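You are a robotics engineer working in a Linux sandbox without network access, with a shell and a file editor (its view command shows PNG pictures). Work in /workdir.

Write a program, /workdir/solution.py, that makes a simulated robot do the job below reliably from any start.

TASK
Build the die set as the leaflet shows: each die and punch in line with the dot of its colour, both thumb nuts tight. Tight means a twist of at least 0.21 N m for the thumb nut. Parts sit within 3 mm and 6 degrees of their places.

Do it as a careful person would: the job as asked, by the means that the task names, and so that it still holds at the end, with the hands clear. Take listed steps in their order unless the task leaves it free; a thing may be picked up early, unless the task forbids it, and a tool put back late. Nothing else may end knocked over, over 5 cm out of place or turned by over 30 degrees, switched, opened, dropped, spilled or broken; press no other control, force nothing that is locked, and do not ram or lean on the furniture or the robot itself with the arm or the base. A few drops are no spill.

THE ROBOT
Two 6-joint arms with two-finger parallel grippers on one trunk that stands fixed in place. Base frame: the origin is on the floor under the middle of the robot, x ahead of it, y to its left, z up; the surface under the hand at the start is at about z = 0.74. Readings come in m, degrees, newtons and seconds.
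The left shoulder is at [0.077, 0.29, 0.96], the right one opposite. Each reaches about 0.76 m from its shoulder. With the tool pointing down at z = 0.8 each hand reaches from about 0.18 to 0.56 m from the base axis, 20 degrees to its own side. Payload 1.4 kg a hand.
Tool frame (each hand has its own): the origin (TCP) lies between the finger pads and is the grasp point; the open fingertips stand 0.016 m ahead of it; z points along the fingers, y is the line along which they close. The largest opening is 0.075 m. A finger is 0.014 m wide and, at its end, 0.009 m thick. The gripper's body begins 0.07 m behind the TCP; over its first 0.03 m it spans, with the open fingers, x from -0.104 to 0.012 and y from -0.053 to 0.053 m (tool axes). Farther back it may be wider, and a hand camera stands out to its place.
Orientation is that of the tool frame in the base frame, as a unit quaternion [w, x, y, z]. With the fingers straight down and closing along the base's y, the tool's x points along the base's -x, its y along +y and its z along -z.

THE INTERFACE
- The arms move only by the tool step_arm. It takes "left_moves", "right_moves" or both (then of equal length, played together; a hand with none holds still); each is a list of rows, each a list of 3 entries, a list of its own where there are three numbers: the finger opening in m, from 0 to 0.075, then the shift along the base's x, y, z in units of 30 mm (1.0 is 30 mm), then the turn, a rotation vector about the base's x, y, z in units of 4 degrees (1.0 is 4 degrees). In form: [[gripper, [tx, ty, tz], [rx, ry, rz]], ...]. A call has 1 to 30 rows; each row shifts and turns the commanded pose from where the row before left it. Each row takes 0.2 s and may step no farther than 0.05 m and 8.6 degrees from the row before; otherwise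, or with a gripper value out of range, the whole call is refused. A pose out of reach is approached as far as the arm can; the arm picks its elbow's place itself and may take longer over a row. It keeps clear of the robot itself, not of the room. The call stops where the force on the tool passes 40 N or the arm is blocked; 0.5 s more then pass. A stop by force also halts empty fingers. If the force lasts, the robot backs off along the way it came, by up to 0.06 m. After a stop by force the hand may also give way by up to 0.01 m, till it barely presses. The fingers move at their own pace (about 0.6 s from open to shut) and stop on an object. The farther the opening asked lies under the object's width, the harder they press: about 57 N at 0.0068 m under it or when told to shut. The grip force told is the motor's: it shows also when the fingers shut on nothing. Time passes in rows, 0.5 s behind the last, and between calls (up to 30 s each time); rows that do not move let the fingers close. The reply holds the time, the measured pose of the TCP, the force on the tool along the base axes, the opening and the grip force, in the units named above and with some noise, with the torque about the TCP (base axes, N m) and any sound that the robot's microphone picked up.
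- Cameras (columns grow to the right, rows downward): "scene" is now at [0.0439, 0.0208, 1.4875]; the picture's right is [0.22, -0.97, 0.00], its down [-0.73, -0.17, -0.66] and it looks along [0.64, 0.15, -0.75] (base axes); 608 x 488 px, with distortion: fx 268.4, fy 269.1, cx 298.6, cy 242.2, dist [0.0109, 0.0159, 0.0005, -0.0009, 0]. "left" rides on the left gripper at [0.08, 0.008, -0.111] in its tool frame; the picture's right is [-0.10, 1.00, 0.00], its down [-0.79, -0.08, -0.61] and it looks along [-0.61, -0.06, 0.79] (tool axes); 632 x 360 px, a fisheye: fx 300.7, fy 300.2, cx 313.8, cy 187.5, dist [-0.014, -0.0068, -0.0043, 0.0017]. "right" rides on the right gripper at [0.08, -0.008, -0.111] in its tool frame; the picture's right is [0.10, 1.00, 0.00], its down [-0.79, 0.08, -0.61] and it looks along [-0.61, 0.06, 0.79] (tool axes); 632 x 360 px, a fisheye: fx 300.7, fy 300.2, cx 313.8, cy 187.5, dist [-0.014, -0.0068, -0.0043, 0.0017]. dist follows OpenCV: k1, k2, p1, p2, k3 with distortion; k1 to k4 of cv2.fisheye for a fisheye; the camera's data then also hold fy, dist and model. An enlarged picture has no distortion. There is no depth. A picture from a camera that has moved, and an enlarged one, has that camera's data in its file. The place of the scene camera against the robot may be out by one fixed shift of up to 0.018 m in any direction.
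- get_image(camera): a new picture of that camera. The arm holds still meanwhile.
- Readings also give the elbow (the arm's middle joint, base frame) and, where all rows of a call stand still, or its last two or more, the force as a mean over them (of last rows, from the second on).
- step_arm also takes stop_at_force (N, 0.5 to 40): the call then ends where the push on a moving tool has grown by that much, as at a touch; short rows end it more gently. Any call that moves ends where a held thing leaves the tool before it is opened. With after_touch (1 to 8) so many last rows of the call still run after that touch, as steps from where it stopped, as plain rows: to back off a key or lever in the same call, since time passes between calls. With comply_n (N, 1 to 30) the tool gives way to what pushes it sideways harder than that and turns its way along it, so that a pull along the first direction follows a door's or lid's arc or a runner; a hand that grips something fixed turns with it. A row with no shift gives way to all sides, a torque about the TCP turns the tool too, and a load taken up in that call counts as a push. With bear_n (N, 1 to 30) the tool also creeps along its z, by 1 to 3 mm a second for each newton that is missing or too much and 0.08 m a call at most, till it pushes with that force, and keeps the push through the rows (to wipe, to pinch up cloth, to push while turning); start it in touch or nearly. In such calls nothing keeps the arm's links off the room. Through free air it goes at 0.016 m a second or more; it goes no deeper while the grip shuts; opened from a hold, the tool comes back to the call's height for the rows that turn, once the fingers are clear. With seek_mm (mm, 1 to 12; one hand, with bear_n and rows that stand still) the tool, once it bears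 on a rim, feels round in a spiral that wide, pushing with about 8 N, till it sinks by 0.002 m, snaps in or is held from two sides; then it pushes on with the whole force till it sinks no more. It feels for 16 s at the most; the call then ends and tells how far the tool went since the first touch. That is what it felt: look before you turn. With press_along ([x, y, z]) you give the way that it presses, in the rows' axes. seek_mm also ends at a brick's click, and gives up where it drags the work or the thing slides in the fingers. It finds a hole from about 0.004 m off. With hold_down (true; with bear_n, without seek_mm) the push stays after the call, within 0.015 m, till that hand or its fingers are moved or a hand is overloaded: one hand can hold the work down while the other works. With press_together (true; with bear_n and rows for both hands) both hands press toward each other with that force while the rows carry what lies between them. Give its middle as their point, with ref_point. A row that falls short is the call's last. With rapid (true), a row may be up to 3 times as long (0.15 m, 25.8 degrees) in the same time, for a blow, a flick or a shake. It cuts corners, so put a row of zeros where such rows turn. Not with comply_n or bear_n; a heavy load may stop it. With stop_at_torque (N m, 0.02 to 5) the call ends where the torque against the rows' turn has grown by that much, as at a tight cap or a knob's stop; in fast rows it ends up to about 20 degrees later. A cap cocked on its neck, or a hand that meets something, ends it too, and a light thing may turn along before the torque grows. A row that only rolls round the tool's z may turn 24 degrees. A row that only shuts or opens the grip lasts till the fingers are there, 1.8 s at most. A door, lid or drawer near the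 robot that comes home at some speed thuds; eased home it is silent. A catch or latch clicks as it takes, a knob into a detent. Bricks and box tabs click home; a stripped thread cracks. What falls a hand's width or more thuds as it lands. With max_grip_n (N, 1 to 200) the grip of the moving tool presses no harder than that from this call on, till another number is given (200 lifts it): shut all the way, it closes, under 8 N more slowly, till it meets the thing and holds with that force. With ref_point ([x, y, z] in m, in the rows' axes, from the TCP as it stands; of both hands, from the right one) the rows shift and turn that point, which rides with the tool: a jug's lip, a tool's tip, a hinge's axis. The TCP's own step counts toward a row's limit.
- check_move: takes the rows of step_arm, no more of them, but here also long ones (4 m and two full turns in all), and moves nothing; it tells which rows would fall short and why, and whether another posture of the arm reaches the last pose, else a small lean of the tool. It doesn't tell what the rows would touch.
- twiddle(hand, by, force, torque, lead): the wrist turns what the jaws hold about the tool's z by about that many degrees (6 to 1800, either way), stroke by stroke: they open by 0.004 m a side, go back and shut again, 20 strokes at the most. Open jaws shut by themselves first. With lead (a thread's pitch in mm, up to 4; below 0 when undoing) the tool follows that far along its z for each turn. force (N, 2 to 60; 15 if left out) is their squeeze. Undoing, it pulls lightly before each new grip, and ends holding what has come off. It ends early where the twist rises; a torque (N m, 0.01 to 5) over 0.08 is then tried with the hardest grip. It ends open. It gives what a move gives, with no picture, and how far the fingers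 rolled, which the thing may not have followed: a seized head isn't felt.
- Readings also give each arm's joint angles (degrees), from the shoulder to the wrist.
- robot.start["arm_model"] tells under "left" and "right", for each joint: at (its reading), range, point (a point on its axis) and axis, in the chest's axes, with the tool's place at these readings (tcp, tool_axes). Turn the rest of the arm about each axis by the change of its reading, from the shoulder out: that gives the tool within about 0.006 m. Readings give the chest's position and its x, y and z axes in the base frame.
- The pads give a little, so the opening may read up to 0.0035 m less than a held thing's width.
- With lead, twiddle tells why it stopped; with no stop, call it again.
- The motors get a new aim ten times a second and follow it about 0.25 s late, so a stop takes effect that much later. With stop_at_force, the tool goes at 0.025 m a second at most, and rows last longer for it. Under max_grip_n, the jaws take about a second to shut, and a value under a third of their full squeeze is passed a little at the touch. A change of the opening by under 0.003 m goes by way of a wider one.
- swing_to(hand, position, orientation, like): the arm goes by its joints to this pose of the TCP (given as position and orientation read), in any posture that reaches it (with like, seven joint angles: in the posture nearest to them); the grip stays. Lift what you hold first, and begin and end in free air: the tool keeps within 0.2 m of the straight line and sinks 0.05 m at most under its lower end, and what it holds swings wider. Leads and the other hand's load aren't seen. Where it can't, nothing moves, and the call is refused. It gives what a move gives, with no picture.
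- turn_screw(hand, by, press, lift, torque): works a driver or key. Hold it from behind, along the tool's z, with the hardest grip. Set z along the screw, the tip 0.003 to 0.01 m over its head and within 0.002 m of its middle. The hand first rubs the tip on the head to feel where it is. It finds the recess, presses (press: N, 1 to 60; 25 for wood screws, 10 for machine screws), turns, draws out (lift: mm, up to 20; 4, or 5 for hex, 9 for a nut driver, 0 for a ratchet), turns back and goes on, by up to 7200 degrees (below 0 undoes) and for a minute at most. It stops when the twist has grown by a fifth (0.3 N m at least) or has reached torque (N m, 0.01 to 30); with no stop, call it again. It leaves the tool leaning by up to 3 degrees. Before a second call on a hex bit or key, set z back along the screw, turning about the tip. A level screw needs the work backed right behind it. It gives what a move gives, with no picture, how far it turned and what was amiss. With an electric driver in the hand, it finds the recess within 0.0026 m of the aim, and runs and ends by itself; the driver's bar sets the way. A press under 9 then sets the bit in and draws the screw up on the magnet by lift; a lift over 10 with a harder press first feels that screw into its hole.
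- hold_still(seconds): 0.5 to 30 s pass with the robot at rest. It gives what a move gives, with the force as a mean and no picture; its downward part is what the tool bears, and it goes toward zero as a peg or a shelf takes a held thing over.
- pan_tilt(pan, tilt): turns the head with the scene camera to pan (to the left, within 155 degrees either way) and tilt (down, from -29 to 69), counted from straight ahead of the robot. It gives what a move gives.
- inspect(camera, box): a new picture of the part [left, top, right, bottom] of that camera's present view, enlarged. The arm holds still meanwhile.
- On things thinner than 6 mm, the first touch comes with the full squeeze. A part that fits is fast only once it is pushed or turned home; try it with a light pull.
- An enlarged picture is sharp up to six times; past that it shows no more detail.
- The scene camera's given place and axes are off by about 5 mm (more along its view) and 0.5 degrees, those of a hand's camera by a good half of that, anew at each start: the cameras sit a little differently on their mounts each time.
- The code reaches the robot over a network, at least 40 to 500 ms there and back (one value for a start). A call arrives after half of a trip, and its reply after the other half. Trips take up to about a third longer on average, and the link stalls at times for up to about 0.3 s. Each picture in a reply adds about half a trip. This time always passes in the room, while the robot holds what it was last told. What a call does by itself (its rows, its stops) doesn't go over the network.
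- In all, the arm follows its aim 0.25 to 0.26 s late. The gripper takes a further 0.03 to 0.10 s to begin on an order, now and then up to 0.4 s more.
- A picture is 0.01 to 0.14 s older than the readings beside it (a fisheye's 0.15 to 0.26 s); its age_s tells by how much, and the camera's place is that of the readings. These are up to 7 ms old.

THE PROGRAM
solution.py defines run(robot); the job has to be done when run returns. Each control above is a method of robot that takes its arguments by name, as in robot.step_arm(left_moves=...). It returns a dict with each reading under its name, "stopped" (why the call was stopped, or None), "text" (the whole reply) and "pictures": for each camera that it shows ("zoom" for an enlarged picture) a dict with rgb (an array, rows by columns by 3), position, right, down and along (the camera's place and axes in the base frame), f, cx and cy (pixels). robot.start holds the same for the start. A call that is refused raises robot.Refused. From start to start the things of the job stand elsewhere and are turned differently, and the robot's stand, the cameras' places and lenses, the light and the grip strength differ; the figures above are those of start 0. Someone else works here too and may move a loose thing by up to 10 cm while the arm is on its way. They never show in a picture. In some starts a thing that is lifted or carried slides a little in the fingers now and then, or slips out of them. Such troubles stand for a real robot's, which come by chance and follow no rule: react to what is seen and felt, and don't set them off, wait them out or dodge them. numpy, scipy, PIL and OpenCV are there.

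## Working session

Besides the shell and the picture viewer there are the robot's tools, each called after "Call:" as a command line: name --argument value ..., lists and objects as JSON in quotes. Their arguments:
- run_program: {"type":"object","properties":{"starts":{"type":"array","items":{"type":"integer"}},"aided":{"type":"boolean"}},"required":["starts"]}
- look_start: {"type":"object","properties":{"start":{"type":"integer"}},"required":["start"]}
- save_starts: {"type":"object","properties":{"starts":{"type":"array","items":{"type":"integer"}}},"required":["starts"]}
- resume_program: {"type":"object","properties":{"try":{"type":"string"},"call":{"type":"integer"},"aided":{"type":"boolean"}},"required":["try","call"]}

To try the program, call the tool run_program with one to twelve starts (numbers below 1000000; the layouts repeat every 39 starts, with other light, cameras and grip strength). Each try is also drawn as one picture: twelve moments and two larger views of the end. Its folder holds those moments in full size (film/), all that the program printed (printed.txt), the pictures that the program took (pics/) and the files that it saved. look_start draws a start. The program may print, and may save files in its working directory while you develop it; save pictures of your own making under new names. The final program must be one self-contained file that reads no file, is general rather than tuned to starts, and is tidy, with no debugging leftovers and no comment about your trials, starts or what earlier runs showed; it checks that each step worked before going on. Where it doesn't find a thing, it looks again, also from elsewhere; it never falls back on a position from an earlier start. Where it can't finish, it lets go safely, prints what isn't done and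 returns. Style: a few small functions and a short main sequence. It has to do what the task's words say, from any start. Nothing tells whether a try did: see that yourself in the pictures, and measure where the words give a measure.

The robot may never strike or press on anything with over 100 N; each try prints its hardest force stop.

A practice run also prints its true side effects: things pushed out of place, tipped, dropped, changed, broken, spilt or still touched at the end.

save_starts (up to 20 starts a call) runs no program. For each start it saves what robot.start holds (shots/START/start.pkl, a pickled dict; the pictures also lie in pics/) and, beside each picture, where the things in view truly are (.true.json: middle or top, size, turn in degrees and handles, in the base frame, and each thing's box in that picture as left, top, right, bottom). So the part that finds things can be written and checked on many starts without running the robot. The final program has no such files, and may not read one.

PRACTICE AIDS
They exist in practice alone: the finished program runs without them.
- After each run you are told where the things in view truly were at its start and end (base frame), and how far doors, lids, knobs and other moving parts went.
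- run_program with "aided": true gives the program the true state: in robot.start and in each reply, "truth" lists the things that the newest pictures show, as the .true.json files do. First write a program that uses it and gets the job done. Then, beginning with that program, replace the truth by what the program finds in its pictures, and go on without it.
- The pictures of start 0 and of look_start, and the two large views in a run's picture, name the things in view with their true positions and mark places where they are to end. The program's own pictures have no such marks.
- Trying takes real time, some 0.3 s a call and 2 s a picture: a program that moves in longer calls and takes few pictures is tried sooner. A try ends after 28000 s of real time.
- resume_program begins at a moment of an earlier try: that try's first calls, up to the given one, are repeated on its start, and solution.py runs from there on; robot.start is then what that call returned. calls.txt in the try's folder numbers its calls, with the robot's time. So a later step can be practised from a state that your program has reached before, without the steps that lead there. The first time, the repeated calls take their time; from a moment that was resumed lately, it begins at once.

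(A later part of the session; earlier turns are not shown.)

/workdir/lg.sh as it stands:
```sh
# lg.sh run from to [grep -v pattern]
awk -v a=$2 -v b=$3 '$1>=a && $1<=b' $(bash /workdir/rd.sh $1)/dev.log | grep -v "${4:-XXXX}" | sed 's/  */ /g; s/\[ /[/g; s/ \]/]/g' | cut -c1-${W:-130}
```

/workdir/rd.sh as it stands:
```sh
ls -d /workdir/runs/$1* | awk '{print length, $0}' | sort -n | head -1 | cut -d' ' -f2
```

Call:
run_program --starts '[24,23,59,41,45,55,56,53]'

```text
start 24: the program ran to its end; ended at 88 s after 28 calls; force stops 0; side effects: none; picture: runs/038_start24/film.png
truly, at the start (base frame, m): die set base middle [0.249, 0.215, 0.804], turned -4.0 degrees; green die middle [0.27, -0.193, 0.752], turned -40.0 degrees; green punch middle [0.375, -0.149, 0.777], turned -91.0 degrees; red die middle [0.332, -0.107, 0.798], turned -91.0 degrees; red punch middle [0.373, -0.228, 0.777], turned -91.0 degrees; yellow die middle [0.329, -0.227, 0.798], turned -91.0 degrees; yellow punch middle [0.376, -0.109, 0.777], turned -91.0 degrees; blue die middle [0.246, -0.296, 0.752], turned -101.0 degrees; blue punch middle [0.374, -0.188, 0.777], turned -91.0 degrees; black stripper plate middle [0.357, 0.493, 0.756], turned -78.0 degrees; silver punch plate middle [0.431, 0.509, 0.757], turned -78.0 degrees; orange top plate middle [0.261, 0.535, 0.757], turned -85.0 degrees; bronze spacer middle [0.44, -0.13, 0.748], turned 150.0 degrees; purple spring middle [0.348, -0.301, 0.756], turned -132.0 degrees; bronze spacer middle [0.19, -0.272, 0.748], turned 128.0 degrees; purple spring middle [0.28, -0.253, 0.756], turned 57.0 degrees
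truly, at the end (base frame, m): die set base middle [0.249, 0.215, 0.804], turned -4.0 degrees; green die middle [0.27, -0.193, 0.752], turned -40.0 degrees; green punch middle [0.375, -0.149, 0.777], turned -91.0 degrees; red die middle [0.332, -0.107, 0.798], turned -91.0 degrees; red punch middle [0.373, -0.228, 0.777], turned -91.0 degrees; yellow die middle [0.329, -0.227, 0.798], turned -91.0 degrees; yellow punch middle [0.376, -0.109, 0.777], turned -91.0 degrees; blue die middle [0.246, -0.296, 0.752], turned -101.0 degrees; blue punch middle [0.374, -0.188, 0.777], turned -91.0 degrees; black stripper plate middle [0.357, 0.493, 0.756], turned -78.0 degrees; silver punch plate middle [0.431, 0.509, 0.757], turned -78.0 degrees; orange top plate middle [0.261, 0.535, 0.757], turned -85.0 degrees; bronze spacer middle [0.44, -0.13, 0.748], turned 150.0 degrees; purple spring middle [0.348, -0.301, 0.756], turned -132.0 degrees; bronze spacer middle [0.19, -0.272, 0.748], turned 128.0 degrees; purple spring middle [0.28, -0.253, 0.756], turned 57.0 degrees
10 the base or the holder is not in sight
16 the base or the holder is not in sight
22 the base or the holder is not in sight
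28 the base or the holder is not in sight
EXC 28 Trouble('the kit is not found')
cpu 101

start 23: the program ran to its end; ended at 1654 s after 767 calls; force stops 0; side effects: none; picture: runs/038_start23/film.png
truly, at the start (base frame, m): die set base middle [0.269, 0.104, 0.804], turned 87.0 degrees; green die middle [0.358, 0.037, 0.752], turned -138.0 degrees; green punch middle [0.453, -0.215, 0.777], turned -93.0 degrees; red die middle [0.411, -0.173, 0.798], turned -93.0 degrees; red punch middle [0.449, -0.294, 0.777], turned -93.0 degrees; yellow die middle [0.405, -0.292, 0.798], turned -93.0 degrees; yellow punch middle [0.455, -0.175, 0.777], turned -93.0 degrees; blue die middle [0.306, -0.379, 0.752], turned -69.0 degrees; blue punch middle [0.451, -0.255, 0.777], turned -93.0 degrees; black stripper plate middle [0.36, 0.449, 0.756], turned -74.0 degrees; silver punch plate middle [0.434, 0.47, 0.757], turned -74.0 degrees; orange top plate middle [0.281, 0.436, 0.758], turned -84.0 degrees; bronze spacer middle [0.57, -0.222, 0.748], turned -99.0 degrees; purple spring middle [0.372, -0.045, 0.756], turned 38.0 degrees; bronze spacer middle [0.401, -0.392, 0.748], turned -3.0 degrees; purple spring middle [0.476, -0.378, 0.756], turned -27.0 degrees
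truly, at the end (base frame, m): die set base middle [0.269, 0.104, 0.804], turned 87.0 degrees; green die middle [0.267, 0.066, 0.764], turned -1.0 degrees; green punch middle [0.267, 0.066, 0.809], turned 102.0 degrees; red die middle [0.268, 0.091, 0.764], turned 155.0 degrees; red punch middle [0.268, 0.091, 0.809], turned 108.0 degrees; yellow die middle [0.27, 0.116, 0.764], turned 31.0 degrees; yellow punch middle [0.269, 0.116, 0.809], turned 91.0 degrees; blue die middle [0.271, 0.141, 0.764], turned -106.0 degrees; blue punch middle [0.27, 0.141, 0.809], turned 96.0 degrees; black stripper plate middle [0.269, 0.103, 0.784], turned 87.0 degrees; silver punch plate middle [0.269, 0.104, 0.825], turned 87.0 degrees; orange top plate middle [0.269, 0.104, 0.846], turned 87.0 degrees; purple spring middle [0.266, 0.041, 0.804], turned -173.0 degrees; bronze spacer middle [0.266, 0.041, 0.772], turned 28.0 degrees; thumb nut middle [0.272, 0.166, 0.859], turned -173.0 degrees; thumb nut middle [0.266, 0.041, 0.86], turned -146.0 degrees
504 the black nut is not where it was
undone [] [True, True]
cpu 252

start 59: the program ran to its end; ended at 2019 s after 815 calls; force stops 0; side effects: none; picture: runs/038_start59/film.png
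truly, at the start (base frame, m): die set base middle [0.295, 0.188, 0.804], turned -33.0 degrees; green die middle [0.336, -0.188, 0.752], turned 82.0 degrees; green punch middle [0.521, -0.108, 0.777], turned -99.0 degrees; red die middle [0.484, -0.062, 0.798], turned -99.0 degrees; red punch middle [0.508, -0.187, 0.777], turned -99.0 degrees; yellow die middle [0.465, -0.18, 0.798], turned -99.0 degrees; yellow punch middle [0.528, -0.069, 0.777], turned -99.0 degrees; blue die middle [0.304, -0.07, 0.752], turned 38.0 degrees; blue punch middle [0.515, -0.148, 0.777], turned -99.0 degrees; black stripper plate middle [0.357, 0.548, 0.756], turned -86.0 degrees; silver punch plate middle [0.432, 0.554, 0.757], turned -86.0 degrees; orange top plate middle [0.308, 0.356, 0.746], turned -8.0 degrees; bronze spacer middle [0.309, -0.245, 0.748], turned 117.0 degrees; purple spring middle [0.251, -0.113, 0.756], turned 2.0 degrees; bronze spacer middle [0.382, -0.225, 0.748], turned -78.0 degrees; purple spring middle [0.365, -0.285, 0.756], turned -109.0 degrees
truly, at the end (base frame, m): die set base middle [0.295, 0.188, 0.804], turned -33.0 degrees; green die middle [0.264, 0.209, 0.764], turned 121.0 degrees; red punch middle [0.285, 0.195, 0.809], turned 68.0 degrees; yellow die middle [0.306, 0.182, 0.764], turned -126.0 degrees; blue die middle [0.327, 0.168, 0.764], turned 86.0 degrees; blue punch middle [0.327, 0.168, 0.809], turned -55.0 degrees; black stripper plate middle [0.295, 0.188, 0.784], turned 147.0 degrees; silver punch plate middle [0.296, 0.188, 0.825], turned 147.0 degrees; orange top plate middle [0.295, 0.189, 0.846], turned -33.0 degrees; bronze spacer middle [0.348, 0.154, 0.772], turned -138.0 degrees; purple spring middle [0.243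, 0.223, 0.804], turned 76.0 degrees; bronze spacer middle [0.243, 0.223, 0.772], turned -49.0 degrees; purple spring middle [0.348, 0.154, 0.804], turned 1.0 degrees; thumb nut middle [0.243, 0.223, 0.86], turned -123.0 degrees; thumb nut middle [0.348, 0.154, 0.86], turned -144.0 degrees; yellow cloth middle [0.093, -0.605, 0.755]
410 the green punch is not seen in the hand
undone [] [True, True]
cpu 402

start 41: the program ran to its end; ended at 1833 s after 972 calls; force stops 0; side effects: none; picture: runs/038_start41/film.png
truly, at the start (base frame, m): die set base middle [0.396, 0.217, 0.804], turned 40.0 degrees; green die middle [0.616, -0.21, 0.752], turned 59.0 degrees; green punch middle [0.481, -0.239, 0.777], turned -70.0 degrees; red die middle [0.426, -0.216, 0.798], turned -70.0 degrees; red punch middle [0.509, -0.314, 0.777], turned -70.0 degrees; yellow die middle [0.467, -0.329, 0.798], turned -70.0 degrees; yellow punch middle [0.468, -0.201, 0.777], turned -70.0 degrees; blue die middle [0.346, -0.265, 0.752], turned 94.0 degrees; blue punch middle [0.495, -0.276, 0.777], turned -70.0 degrees; black stripper plate middle [0.443, 0.458, 0.756], turned -96.0 degrees; silver punch plate middle [0.518, 0.45, 0.757], turned -96.0 degrees; orange top plate middle [0.367, 0.466, 0.758], turned -96.0 degrees; bronze spacer middle [0.413, 0.03, 0.748], turned 6.0 degrees; purple spring middle [0.348, -0.208, 0.756], turned -141.0 degrees; bronze spacer middle [0.362, 0.032, 0.748], turned 32.0 degrees; purple spring middle [0.407, -0.125, 0.756], turned 123.0 degrees
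truly, at the end (base frame, m): die set base middle [0.396, 0.217, 0.804], turned 40.0 degrees; green die middle [0.367, 0.193, 0.764], turned -144.0 degrees; green punch middle [0.367, 0.193, 0.809], turned -106.0 degrees; red die middle [0.386, 0.209, 0.764], turned -63.0 degrees; red punch middle [0.386, 0.209, 0.809], turned 119.0 degrees; yellow die middle [0.406, 0.225, 0.764], turned 106.0 degrees; yellow punch middle [0.405, 0.225, 0.809], turned 116.0 degrees; blue die middle [0.424, 0.241, 0.764], turned 8.0 degrees; blue punch middle [0.424, 0.242, 0.809], turned -62.0 degrees; black stripper plate middle [0.396, 0.217, 0.784], turned -140.0 degrees; silver punch plate middle [0.396, 0.217, 0.825], turned -140.0 degrees; orange top plate middle [0.396, 0.217, 0.846], turned -140.0 degrees; bronze spacer middle [0.444, 0.257, 0.772], turned -163.0 degrees; purple spring middle [0.444, 0.258, 0.804], turned -90.0 degrees; bronze spacer middle [0.348, 0.176, 0.772], turned 176.0 degrees; purple spring middle [0.348, 0.176, 0.804], turned -118.0 degrees
50 the red die is not where it was
573 the yellow punch is not where it was put
undone [] [True, True]
cpu 450

start 45: the program ran to its end; ended at 1200 s after 614 calls; force stops 0; side effects: none; picture: runs/038_start45/film.png
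truly, at the start (base frame, m): die set base middle [0.294, 0.325, 0.804], turned 69.0 degrees; green die middle [0.574, -0.207, 0.752], turned 95.0 degrees; green punch middle [0.414, -0.084, 0.777], turned -97.0 degrees; red die middle [0.375, -0.039, 0.798], turned -97.0 degrees; red punch middle [0.404, -0.164, 0.777], turned -97.0 degrees; yellow die middle [0.361, -0.158, 0.798], turned -97.0 degrees; yellow punch middle [0.419, -0.045, 0.777], turned -97.0 degrees; blue die middle [0.23, 0.198, 0.752], turned 106.0 degrees; blue punch middle [0.409, -0.124, 0.777], turned -97.0 degrees; black stripper plate middle [0.349, 0.55, 0.756], turned -79.0 degrees; silver punch plate middle [0.423, 0.565, 0.757], turned -79.0 degrees; orange top plate middle [0.274, 0.535, 0.758], turned -79.0 degrees; bronze spacer middle [0.268, -0.141, 0.748], turned 108.0 degrees; purple spring middle [0.217, -0.198, 0.756], turned 124.0 degrees; bronze spacer middle [0.278, -0.077, 0.748], turned 26.0 degrees; purple spring middle [0.494, -0.058, 0.756], turned 26.0 degrees
truly, at the end (base frame, m): die set base middle [0.294, 0.325, 0.804], turned 69.0 degrees; green die middle [0.281, 0.29, 0.764], turned -85.0 degrees; green punch middle [0.281, 0.29, 0.809], turned 148.0 degrees; red die middle [0.29, 0.313, 0.764], turned 64.0 degrees; red punch middle [0.29, 0.314, 0.809], turned 14.0 degrees; yellow die middle [0.299, 0.337, 0.764], turned 27.0 degrees; yellow punch middle [0.299, 0.337, 0.809], turned 126.0 degrees; blue die middle [0.307, 0.36, 0.764], turned 108.0 degrees; blue punch middle [0.308, 0.36, 0.809], turned -100.0 degrees; black stripper plate middle [0.294, 0.325, 0.784], turned -111.0 degrees; silver punch plate middle [0.294, 0.325, 0.825], turned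 -111.0 degrees; orange top plate middle [0.294, 0.325, 0.846], turned -111.0 degrees; bronze spacer middle [0.316, 0.384, 0.772], turned -83.0 degrees; purple spring middle [0.317, 0.384, 0.804], turned -107.0 degrees; bronze spacer middle [0.272, 0.266, 0.772], turned 116.0 degrees; purple spring middle [0.271, 0.266, 0.804], turned -5.0 degrees
508 the left arm stopped in row 7 (left hand): the held thing left the tool; the commanded pose is now the measured one
527 the left arm is held up
531 the left arm is held up
535 the left arm is held up
559 the left arm is held up
563 the left arm is held up
567 the left arm is held up
578 the left arm is held up
582 the left arm is held up
584 the left arm is held up
586 the left arm is held up
606 the left arm is held up
610 the left arm is held up
610 STOP the black nut is not in its place
613 the left arm is held up
undone ['black nut', 'black nut'] [False, False]
cpu 364

start 55: the program ran to its end; ended at 1938 s after 896 calls; force stops 0; side effects: none; picture: runs/038_start55/film.png
truly, at the start (base frame, m): die set base middle [0.461, 0.288, 0.804], turned -91.0 degrees; green die middle [0.383, -0.051, 0.752], turned -70.0 degrees; green punch middle [0.499, 0.023, 0.777], turned -82.0 degrees; red die middle [0.449, 0.056, 0.798], turned -82.0 degrees; red punch middle [0.51, -0.056, 0.777], turned -82.0 degrees; yellow die middle [0.466, -0.062, 0.798], turned -82.0 degrees; yellow punch middle [0.493, 0.063, 0.777], turned -82.0 degrees; blue die middle [0.521, -0.191, 0.752], turned -62.0 degrees; blue punch middle [0.504, -0.016, 0.777], turned -82.0 degrees; black stripper plate middle [0.562, 0.575, 0.756], turned -89.0 degrees; silver punch plate middle [0.638, 0.576, 0.757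], turned -89.0 degrees; orange top plate middle [0.481, 0.619, 0.758], turned -99.0 degrees; bronze spacer middle [0.374, 0.16, 0.748], turned -46.0 degrees; purple spring middle [0.504, -0.147, 0.756], turned -109.0 degrees; bronze spacer middle [0.465, -0.221, 0.748], turned 65.0 degrees; purple spring middle [0.627, -0.16, 0.756], turned -44.0 degrees
truly, at the end (base frame, m): die set base middle [0.461, 0.288, 0.804], turned -91.0 degrees; green die middle [0.462, 0.326, 0.764], turned 10.0 degrees; green punch middle [0.462, 0.325, 0.809], turned 87.0 degrees; red die middle [0.462, 0.301, 0.764], turned 21.0 degrees; red punch middle [0.461, 0.3, 0.809], turned 38.0 degrees; yellow die middle [0.461, 0.275, 0.764], turned -134.0 degrees; blue die middle [0.46, 0.251, 0.764], turned 12.0 degrees; blue punch middle [0.461, 0.25, 0.809], turned 99.0 degrees; black stripper plate middle [0.461, 0.288, 0.784], turned -91.0 degrees; silver punch plate middle [0.461, 0.288, 0.825], turned -91.0 degrees; orange top plate middle [0.462, 0.288, 0.846], turned 89.0 degrees; bronze spacer middle [0.46, 0.225, 0.772], turned -26.0 degrees; purple spring middle [0.463, 0.351, 0.804], turned -111.0 degrees; bronze spacer middle [0.463, 0.351, 0.772], turned -6.0 degrees; purple spring middle [0.46, 0.225, 0.804], turned -121.0 degrees; thumb nut middle [0.462, 0.351, 0.86], turned 40.0 degrees
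374 the grip on the silver punch plate failed
undone [] [True, True]
cpu 332

start 56: the program ran to its end; ended at 1766 s after 930 calls; force stops 0; side effects: none; picture: runs/038_start56/film.png
truly, at the start (base frame, m): die set base middle [0.413, 0.101, 0.804], turned -91.0 degrees; green die middle [0.468, -0.343, 0.752], turned 37.0 degrees; green punch middle [0.538, -0.191, 0.777], turned -110.0 degrees; red die middle [0.511, -0.138, 0.798], turned -110.0 degrees; red punch middle [0.51, -0.266, 0.777], turned -110.0 degrees; yellow die middle [0.469, -0.251, 0.798], turned -110.0 degrees; yellow punch middle [0.552, -0.153, 0.777], turned -110.0 degrees; blue die middle [0.341, 0.095, 0.752], turned 167.0 degrees; blue punch middle [0.524, -0.228, 0.777], turned -110.0 degrees; black stripper plate middle [0.444, 0.504, 0.756], turned -105.0 degrees; silver punch plate middle [0.518, 0.484, 0.757], turned -105.0 degrees; orange top plate middle [0.371, 0.524, 0.758], turned -105.0 degrees; bronze spacer middle [0.413, 0.283, 0.748], turned 39.0 degrees; purple spring middle [0.351, -0.272, 0.756], turned -93.0 degrees; bronze spacer middle [0.394, -0.031, 0.748], turned 157.0 degrees; purple spring middle [0.318, -0.018, 0.756], turned -125.0 degrees
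truly, at the end (base frame, m): die set base middle [0.413, 0.101, 0.804], turned -91.0 degrees; green die middle [0.414, 0.139, 0.764], turned -23.0 degrees; green punch middle [0.414, 0.138, 0.809], turned -109.0 degrees; red die middle [0.413, 0.114, 0.764], turned -70.0 degrees; red punch middle [0.414, 0.113, 0.809], turned 168.0 degrees; yellow die middle [0.413, 0.088, 0.764], turned 112.0 degrees; yellow punch middle [0.413, 0.089, 0.809], turned -81.0 degrees; blue die middle [0.412, 0.063, 0.764], turned -44.0 degrees; blue punch middle [0.413, 0.063, 0.809], turned -13.0 degrees; black stripper plate middle [0.413, 0.101, 0.784], turned 89.0 degrees; silver punch plate middle [0.414, 0.101, 0.825], turned 89.0 degrees; orange top plate middle [0.414, 0.101, 0.846], turned 89.0 degrees; bronze spacer middle [0.412, 0.038, 0.772], turned 92.0 degrees; purple spring middle [0.415, 0.164, 0.804], turned -116.0 degrees; bronze spacer middle [0.414, 0.164, 0.772], turned -78.0 degrees; purple spring middle [0.412, 0.038, 0.804], turned 47.0 degrees
97 the left arm stopped in row 8 (left hand): the held thing left the tool; the commanded pose is now the measured one
633 the left arm stopped in row 8 (left hand): the held thing left the tool; the commanded pose is now the measured one
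undone [] [True, True]
cpu 374

start 53: the program ran to its end; ended at 1424 s after 671 calls; force stops 0; side effects: none; picture: runs/038_start53/film.png
truly, at the start (base frame, m): die set base middle [0.372, 0.227, 0.804], turned -87.0 degrees; green die middle [0.443, -0.231, 0.752], turned 141.0 degrees; green punch middle [0.475, -0.095, 0.777], turned -91.0 degrees; red die middle [0.432, -0.054, 0.798], turned -91.0 degrees; red punch middle [0.473, -0.175, 0.777], turned -91.0 degrees; yellow die middle [0.429, -0.174, 0.798], turned -91.0 degrees; yellow punch middle [0.476, -0.055, 0.777], turned -91.0 degrees; blue die middle [0.308, -0.057, 0.752], turned -167.0 degrees; blue punch middle [0.474, -0.135, 0.777], turned -91.0 degrees; black stripper plate middle [0.454, 0.527, 0.756], turned -76.0 degrees; silver punch plate middle [0.528, 0.545, 0.757], turned -76.0 degrees; orange top plate middle [0.333, 0.425, 0.749], turned -95.0 degrees; bronze spacer middle [0.442, -0.296, 0.748], turned -14.0 degrees; purple spring middle [0.328, -0.014, 0.756], turned 142.0 degrees; bronze spacer middle [0.301, -0.214, 0.748], turned 148.0 degrees; purple spring middle [0.343, 0.032, 0.756], turned -86.0 degrees
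truly, at the end (base frame, m): die set base middle [0.372, 0.227, 0.804], turned -87.0 degrees; green punch middle [0.369, 0.264, 0.809], turned -7.0 degrees; red die middle [0.371, 0.24, 0.764], turned 48.0 degrees; red punch middle [0.413, 0.112, 0.746], turned -103.0 degrees; yellow die middle [0.372, 0.215, 0.764], turned -72.0 degrees; yellow punch middle [0.476, -0.055, 0.777], turned -91.0 degrees; blue die middle [0.374, 0.189, 0.764], turned 26.0 degrees; blue punch middle [0.474, -0.135, 0.777], turned -91.0 degrees; black stripper plate middle [0.371, 0.227, 0.784], turned 94.0 degrees; silver punch plate middle [0.372, 0.226, 0.825], turned 93.0 degrees; orange top plate middle [0.333, 0.425, 0.749], turned -95.0 degrees; bronze spacer middle [0.375, 0.164, 0.772], turned 107.0 degrees; purple spring middle [0.375, 0.164, 0.804], turned 167.0 degrees; bronze spacer middle [0.368, 0.29, 0.772], turned 127.0 degrees; purple spring middle [0.368, 0.289, 0.804], turned -153.0 degrees; thumb nut middle [0.394, 0.097, 0.748], turned -44.0 degrees
79 the yellow die is not where it was
557 the left arm is held up
562 the left arm is held up
567 the left arm is held up
572 the left arm is held up
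577 the left arm is held up
582 the left arm is held up
586 the left arm is held up
590 the left arm is held up
594 the left arm is held up
598 the left arm is held up
602 the left arm is held up
606 the left arm is held up
610 the left arm is held up
614 the left arm is held up
619 the left arm is held up
624 the left arm is held up
629 the left arm is held up
634 the left arm is held up
638 the left arm is held up
642 the left arm is held up
646 the left arm is held up
650 the left arm is held up
654 the left arm is held up
658 the left arm is held up
662 the left arm is held up
666 the left arm is held up
666 STOP the red punch is not in its place
671 the left arm is held up
undone ['orange top plate', 'red punch', 'yellow punch', 'blue punch', 'black nut', 'black nut'] [False, False]
cpu 249
```

```bash
cd /workdir; W=190 bash lg.sh 038_start45 496 540 'see silver base|see black s|see silver holder|see orange|see silver punch' | head -60
```

```text
 496 850.3 travel left [33.8 29.2 113.3 38.6 90.6 3.6] miss [-0.2 0.2 -0.6 0.3 -0.5 -0.4]
 497 850.3 see black nut 0.69 d [-0.1 0.1 0.2 -0. -0. -0.] sd[0.3 0.1 0.5] f881
 498 852.5 slide 15.5 miss [1.1 -1.3 2. -0.4 0.2 -0.3] F [0.2, -0.7, 2.1]
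 499 852.5 see black nut 0.56/0.57 d [-0.2 0.1 0.1 -0. -0. -0.] sd[0.3 0.1 0.4] f895
 500 854.6 slide 12.2 miss [0.7 -1.4 0.9 -0.3 0.1 0.1] F [0.1, -0.1, 1.9]
 501 854.6 see black nut 0.67/0.69 d [-0.3 0.3 -0.2 0. -0. -0.] sd[0.2 0.1 0.4] f909
 502 856.9 slide 2.0 miss [1.3 -1.1 0.9 -0.3 -0. -0.] F [-0.5, 0.4, -0.7]
 503 858.0 slide 1.9 miss [1.2 -1.1 0.8 -0.3 -0.1 -0.] F [-1.7, 0.0, -1.3]
 504 859.1 slide 1.9 miss [0.1 -0.3 0.8 -0.2 0.1 -0.] F [-3.0, 1.4, 0.5]
 505 860.3 grip 0.0 -> 28.2 60.1
 506 861.8 slide 30.0 miss [0.3 -0.2 2.6 -0.1 0.2 0.1] F [-0.3, -1.2, -2.5]
 507 861.8 see black nut 0.67/0.66 d [0.1 -0.1 0. 0.1 0.2 0.] sd[0.3 0.1 0.5] f1390
 507 861.8 hold [0.4 -0.1 -0.5 0.1 0.3 -0.]
 507 861.8 PUT black nut silver base [-63. 0. 119.5]
 507 861.8 release 0.0
 508 865.4 !! step_arm stopped in row 7 (left hand): the held thing left the tool; the commanded pose is now the measured one ['stopped in row 7 (left hand): the held thing left the tool; th
 508 865.4 TROUBLE the left arm stopped in row 7 (left hand): the held thing left the tool; the commanded pose is now the measured one
 509 866.3 grip 0.0 -> 0.2 45.5
 510 867.7 grip 7.2 -> 8.1 0.0
 511 872.2 travel left [-85. -10. 110. 80. 90. 0.] miss [0.7 -0.7 -1. 0.6 0.2 0.3]
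 515 872.2 see bench leaflet 0.85 d [-0.7 0.5 0. 0. 0. 0.3] f1000
 515 872.2 see silver base 0.88 d [-0.1 0.1 0. 0. 0. 0.] f1000
 515 872.2 see silver holder 0.98 d [0. -0. 0. 0. 0. 0.] f1000
 515 872.2 search black nut False [310.4 217.1 897.3] L0 None
 515 872.2 search black nut False [310.4 217.1 897.3] L0 None
 515 872.2 see black nut 0.80 d [0. -0. 0. 0. 0. 0.] f1000
 516 897.0 travel left [-5.1 -3.1 114.8 69.7 91.5 0.8] miss [-0.1 0.7 -0.2 -0.4 -0. 0.2]
 517 897.0 search black nut False [310.4 217.1 897.3] L0 None
 518 905.8 travel left [-85. -10. 110. 80. 90. 0.] miss [-0.2 0.3 -0.1 0. -0.2 0.2]
 519 910.7 travel right [31. 29.1 75. 75.9 89.7 -0.3] miss [0.1 0.2 -0.2 0.2 0.1 0.1]
 520 910.7 search black nut False [310.4 217.1 897.3] L0 None
 521 931.8 travel right [-85. -10. 110. 80. 90. 0.] miss [-0.6 0.4 0.1 -0.1 -0.2 -0.2]
 522 937.4 travel left [56.6 39.7 57.3 83.6 90.3 6.] miss [-0. -0.2 -0.3 -0. 0.2 -0.2]
 523 937.4 search black nut True [313.4 101.4 754.6] L89 None
 523 937.4 leeway -29.8 room 4.2 ends 4.2 18.1 bent [1.6 1.5 1.8 17.7 14.6 21.6]
 523 937.4 leeway -32.5 room 5.1 ends 5.1 15.8 bent [1.8 1.8 3. 16.4 23.8 5.6]
 523 937.4 plan cost 14.2 7.5s
 523 937.4 PICK black nut left tilt -47 roll -0 [-9.2 0. 18.] 
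 524 958.1 travel left [54.3 -22.8 145.6 38.7 128.7 61.3] miss [-0.2 -0.2 0.1 -0.3 -0.3 -0.5]
 525 958.1 see silver holder 0.62/0.57 d [0.3 0.9 0.8 -0.1 -0. 0.1] sd[0.6 0.3 0.5] f721
 525 958.1 leeway -21.7 room 5.4 ends 19.5 6.8 bent [0.7 0.9 3. 8.5 10.1 12.8]
 527 966.2 TROUBLE the left arm is held up
 528 967.5 grip 48.7 -> 49.0 0.2
 529 968.5 grip 75.0 -> 74.9 0.0
 531 975.3 TROUBLE the left arm is held up
 532 976.4 grip 56.0 -> 55.6 0.1
 533 977.4 grip 75.0 -> 74.9 0.0
 535 979.6 TROUBLE the left arm is held up
 536 985.6 travel left [50.6 37.8 62. 70.7 90.3 0.1] miss [0.3 2.6 -3.6 2. 0.2 -3.7]
 537 985.6 see silver holder 1.00 d [-0.5 -0.3 0.2 -0.1 -0. 0.] sd[0.3 0.2 0.5] f817
 538 991.0 travel left [-13.3 -5.3 121.3 65.3 91.8 42.9] miss [1.3 1.7 -0. -0.7 -0.9 -1.7]
 539 991.0 see silver base 0.96 d [0.6 0.3 0.1 0.1 0.1 -0.1] sd[0.2 0.2 0.3] f628
 539 991.0 see silver punch plate 0.93 d [0. -0. -0. 0. 0. 0.] sd[0.2 0.1 0.3] f628
 539 991.0 see black stripper plate 0.60/0.63 d [0.1 0.1 -0.1 -0. 0. 0.] sd[0.2 0.1 0.3] f628
 539 991.0 see orange top plate 0.75 d [-0.3 0. 0.4 -0.1 -0.2 0.] sd[0.2 0.1 0.3] f628
 540 996.0 travel left [-8.5 -18.5 130.7 56.6 75.5 -51.] miss [1.8 0.7 0.4 -1.2 1. -0.8]
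```

```bash
cd /workdir; W=190 bash lg.sh 038_start53 520 572 'see silver base|see black s|see silver holder|see orange|see silver punch' | head -70
```

```text
 520 1154.0 slide 4.9 miss [2.2 -1.2 -0.4 -0.2 -0.6 -0.1] F [-4.9, 4.8, -1.0]
 521 1155.6 slide 2.5 miss [1.4 -1. -0.6 -0.2 -0.4 -0.] F [3.0, 3.3, -1.6]
 522 1157.1 slide 1.8 miss [1.6 -1. -0.3 -0.2 -0.5 -0.] F [-1.4, 3.2, 0.0]
 523 1157.1 see red punch 0.93 d [-0. -0. 0. -0.4 -0. 0.8] sd[0.2 0.1 0.4] f548
 523 1157.1 see silver base 0.83 d [-0.2 0.1 0.1 -0. -0. -0.] sd[0.2 0.2 0.3] f548
 523 1157.1 see silver punch plate 0.69 d [0.1 -0.1 -0.5 -0.1 0. 0.1] sd[0.1 0.1 0.3] f548
 523 1157.1 see orange top plate 0.63/0.63 d [0. -0. -0. 0. 0. 0.] sd[0.2 0.2 0.3] f548
 523 1157.1 over [1.5 2.2 22.6] entry 51 L0.6
 524 1160.2 slide 2.1 miss [2. -1.2 -0.1 -0.3 -0.6 0.1] F [-5.1, 4.5, -0.4]
 525 1161.7 slide 2.4 miss [1.6 -1. -0.2 -0.3 -0.3 -0.1] F [-1.6, 3.8, -0.5]
 526 1163.2 slide 1.9 miss [1.6 -0.9 -0.2 -0.2 -0.3 -0.1] F [-1.4, 4.0, -1.2]
 527 1164.7 slide 1.8 miss [1.2 -0.8 -0.2 -0.2 -0.3 0.] F [0.0, 1.9, -1.9]
 528 1166.2 slide 1.5 miss [1.4 -0.7 -0.1 -0.2 -0.4 -0.] F [-4.5, 5.0, -1.8]
 529 1168.3 slide 10.1 miss [0.9 -0.5 -5. -0.2 -0.2 -0.1] F [1.6, 3.2, 4.3]
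 530 1168.3 see red punch 0.97 d [-0. -0. 0. -0.4 -0. 0.7] sd[0.2 0.1 0.4] f529
 530 1168.3 see silver base 0.82 d [-0.8 1. 0. -0.1 -0.1 -0.1] sd[0.2 0.2 0.3] f529
 530 1168.3 see silver punch plate 0.76 d [-0.1 -0.1 0.1 -0. -0. 0.] sd[0.1 0.1 0.3] f529
 530 1168.3 see orange top plate 0.86 d [-0.1 -0. 0.1 0. -0. -0.] sd[0.2 0.2 0.3] f529
 530 1168.3 over [1.2 2.1 18.5] entry 51 L0.5
 531 1171.2 slide 6.2 miss [2. -0.7 -5.7 -0.3 -0.4 0.4] F [-2.8, 4.1, 3.6]
 533 1174.9 see red punch 0.92 d [-0. -0. 0. -0.3 -0. 0.6] sd[0.2 0.1 0.4] f529
 533 1174.9 see silver base 0.90 d [-0.1 0. 0.2 -0. 0. -0.] sd[0.2 0.2 0.3] f529
 533 1174.9 see silver punch plate 0.76 d [-0. -0.1 0. -0. -0. 0.] sd[0.1 0.1 0.3] f529
 533 1174.9 see orange top plate 0.60/0.89 d [-0.1 -0.1 0.1 0. -0. -0.] sd[0.2 0.2 0.3] f529
 533 1174.9 over [1.1 2.3 18.5] entry 51 L0.5
 534 1177.9 slide 6.3 miss [2.2 -0.6 -5.9 -0.4 -0.4 0.6] F [-5.1, 5.2, 2.9]
 536 1181.6 see red punch 0.89 d [-0. -0. 0. -0.4 -0. 0.7] sd[0.2 0.1 0.4] f527
 536 1181.6 see silver base 0.87 d [-0.3 0.4 0. -0. -0. -0.1] sd[0.2 0.2 0.3] f527
 536 1181.6 see silver punch plate 0.80 d [-0. -0.1 -0.1 -0. -0. 0.] sd[0.1 0.1 0.3] f527
 536 1181.6 see orange top plate 0.88 d [-0. -0. 0. 0. -0. -0.] sd[0.2 0.2 0.3] f527
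 536 1181.6 over [1. 2.4 18.4] entry 51 L0.8
 537 1184.8 slide 4.3 miss [0.3 -1.1 1.1 -0.1 -0.2 0.] F [5.6, -0.8, -1.4]
 538 1186.2 slide 1.6 miss [0.2 -1. 0.6 -0. 0. -0.2] F [-1.1, 4.9, -3.1]
 539 1187.7 slide 1.2 miss [0.2 -1.1 0.6 -0.1 -0. -0.1] F [-2.5, 4.6, -3.0]
 540 1187.7 see red punch 0.88 d [-0. -0. 0. -0.5 -0. 1.] sd[0.2 0.1 0.4] f538
 540 1187.7 see silver base 0.76 d [0.9 -1.3 0.7 0.2 0.1 0.1] sd[0.2 0.2 0.3] f538
 540 1187.7 see silver punch plate 0.55/0.71 d [0.2 -0.2 -0.8 -0.1 0. 0.1] sd[0.1 0.1 0.3] f538
 540 1187.7 see orange top plate 0.66/0.66 d [0.1 0. -0.1 -0. 0. 0.] sd[0.2 0.2 0.3] f538
 540 1187.7 over [0.7 -1. 21.3] entry 51 L0.2
 541 1190.9 slide 1.6 miss [-0.5 -0.6 0.9 -0.2 0.3 0.2] F [-4.8, 6.2, -0.8]
 542 1192.3 slide 1.2 miss [-0.5 -0.3 0.6 -0.2 0.2 0.1] F [-4.8, 6.1, -2.1]
 543 1193.8 slide 0.9 miss [-0.6 -0.5 0.2 -0.2 0.2 0.2] F [-2.8, 5.0, -1.0]
 544 1195.3 slide 0.8 miss [-0.7 -0.4 0.1 -0.2 0.2 0.2] F [0.4, 3.3, -1.7]
 545 1196.8 slide 0.8 miss [-0.6 -0.4 0.1 -0.2 0.3 0.1] F [-1.2, 4.6, -1.4]
 546 1198.9 slide 10.0 miss [-1. -0. -5.1 -0.1 0.4 0.1] F [0.7, 2.5, 2.6]
 547 1198.9 see red punch 0.91 d [-0. -0. 0. -0.5 -0. 0.9] sd[0.2 0.1 0.4] f522
 547 1198.9 see silver base 0.90 d [-0.6 0.1 0.1 -0. -0.1 0.] sd[0.2 0.2 0.3] f522
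 547 1198.9 see silver punch plate 0.62/0.70 d [0. -0.1 -0.2 -0. 0. 0.] sd[0.1 0.1 0.3] f522
 547 1198.9 see orange top plate 0.82 d [-0.1 -0.1 0.1 0. -0. -0.] sd[0.2 0.2 0.3] f522
 547 1198.9 over [0.4 -1.2 17.7] entry 51 L0.4
 548 1201.8 slide 6.1 miss [-0.4 -0.3 -5.8 -0.1 0.5 0.3] F [-6.1, 6.2, 0.7]
 550 1205.5 see red punch 0.88 d [-0. 0. 0. -0.6 -0. 1.] sd[0.2 0.1 0.4] f520
 550 1205.5 see silver base 0.91 d [-0.5 0.4 0.1 -0.1 -0. -0.1] sd[0.2 0.2 0.3] f520
 550 1205.5 see silver punch plate 0.65/0.70 d [-0. -0.1 -0.1 -0. -0. 0.] sd[0.1 0.1 0.3] f520
 550 1205.5 see orange top plate 0.85 d [-0.1 -0.1 0.1 0. -0. -0.] sd[0.2 0.2 0.3] f520
 550 1205.5 over [0.3 -1. 17.4] entry 51 L0.3
 551 1208.4 slide 6.0 miss [-0.3 -0.1 -6. -0.1 0.4 0.8] F [-5.8, 5.3, 2.3]
 553 1212.1 see red punch 0.92 d [-0. 0. 0. -0.5 -0. 0.9] sd[0.2 0.1 0.4] f520
 553 1212.1 see silver base 0.92 d [-0.2 0.5 -0.2 -0. -0.1 -0.1] sd[0.2 0.2 0.3] f520
 553 1212.1 see silver punch plate 0.60/0.68 d [0. -0.1 -0.1 -0. 0. 0.1] sd[0.1 0.1 0.3] f520
 553 1212.1 see orange top plate 0.53/0.83 d [-0.1 -0.1 0.1 0. -0. -0.] sd[0.2 0.2 0.3] f520
 553 1212.1 over [0.1 -1. 17.4] entry 51 L0.4
 557 1220.2 TROUBLE the left arm is held up
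 558 1221.4 grip 0.0 -> 13.2 59.6
 562 1227.7 TROUBLE the left arm is held up
 563 1229.0 grip 0.0 -> 13.2 60.5
 567 1235.2 TROUBLE the left arm is held up
 568 1236.7 grip 20.2 -> 20.4 0.1
 572 1247.0 TROUBLE the left arm is held up
```

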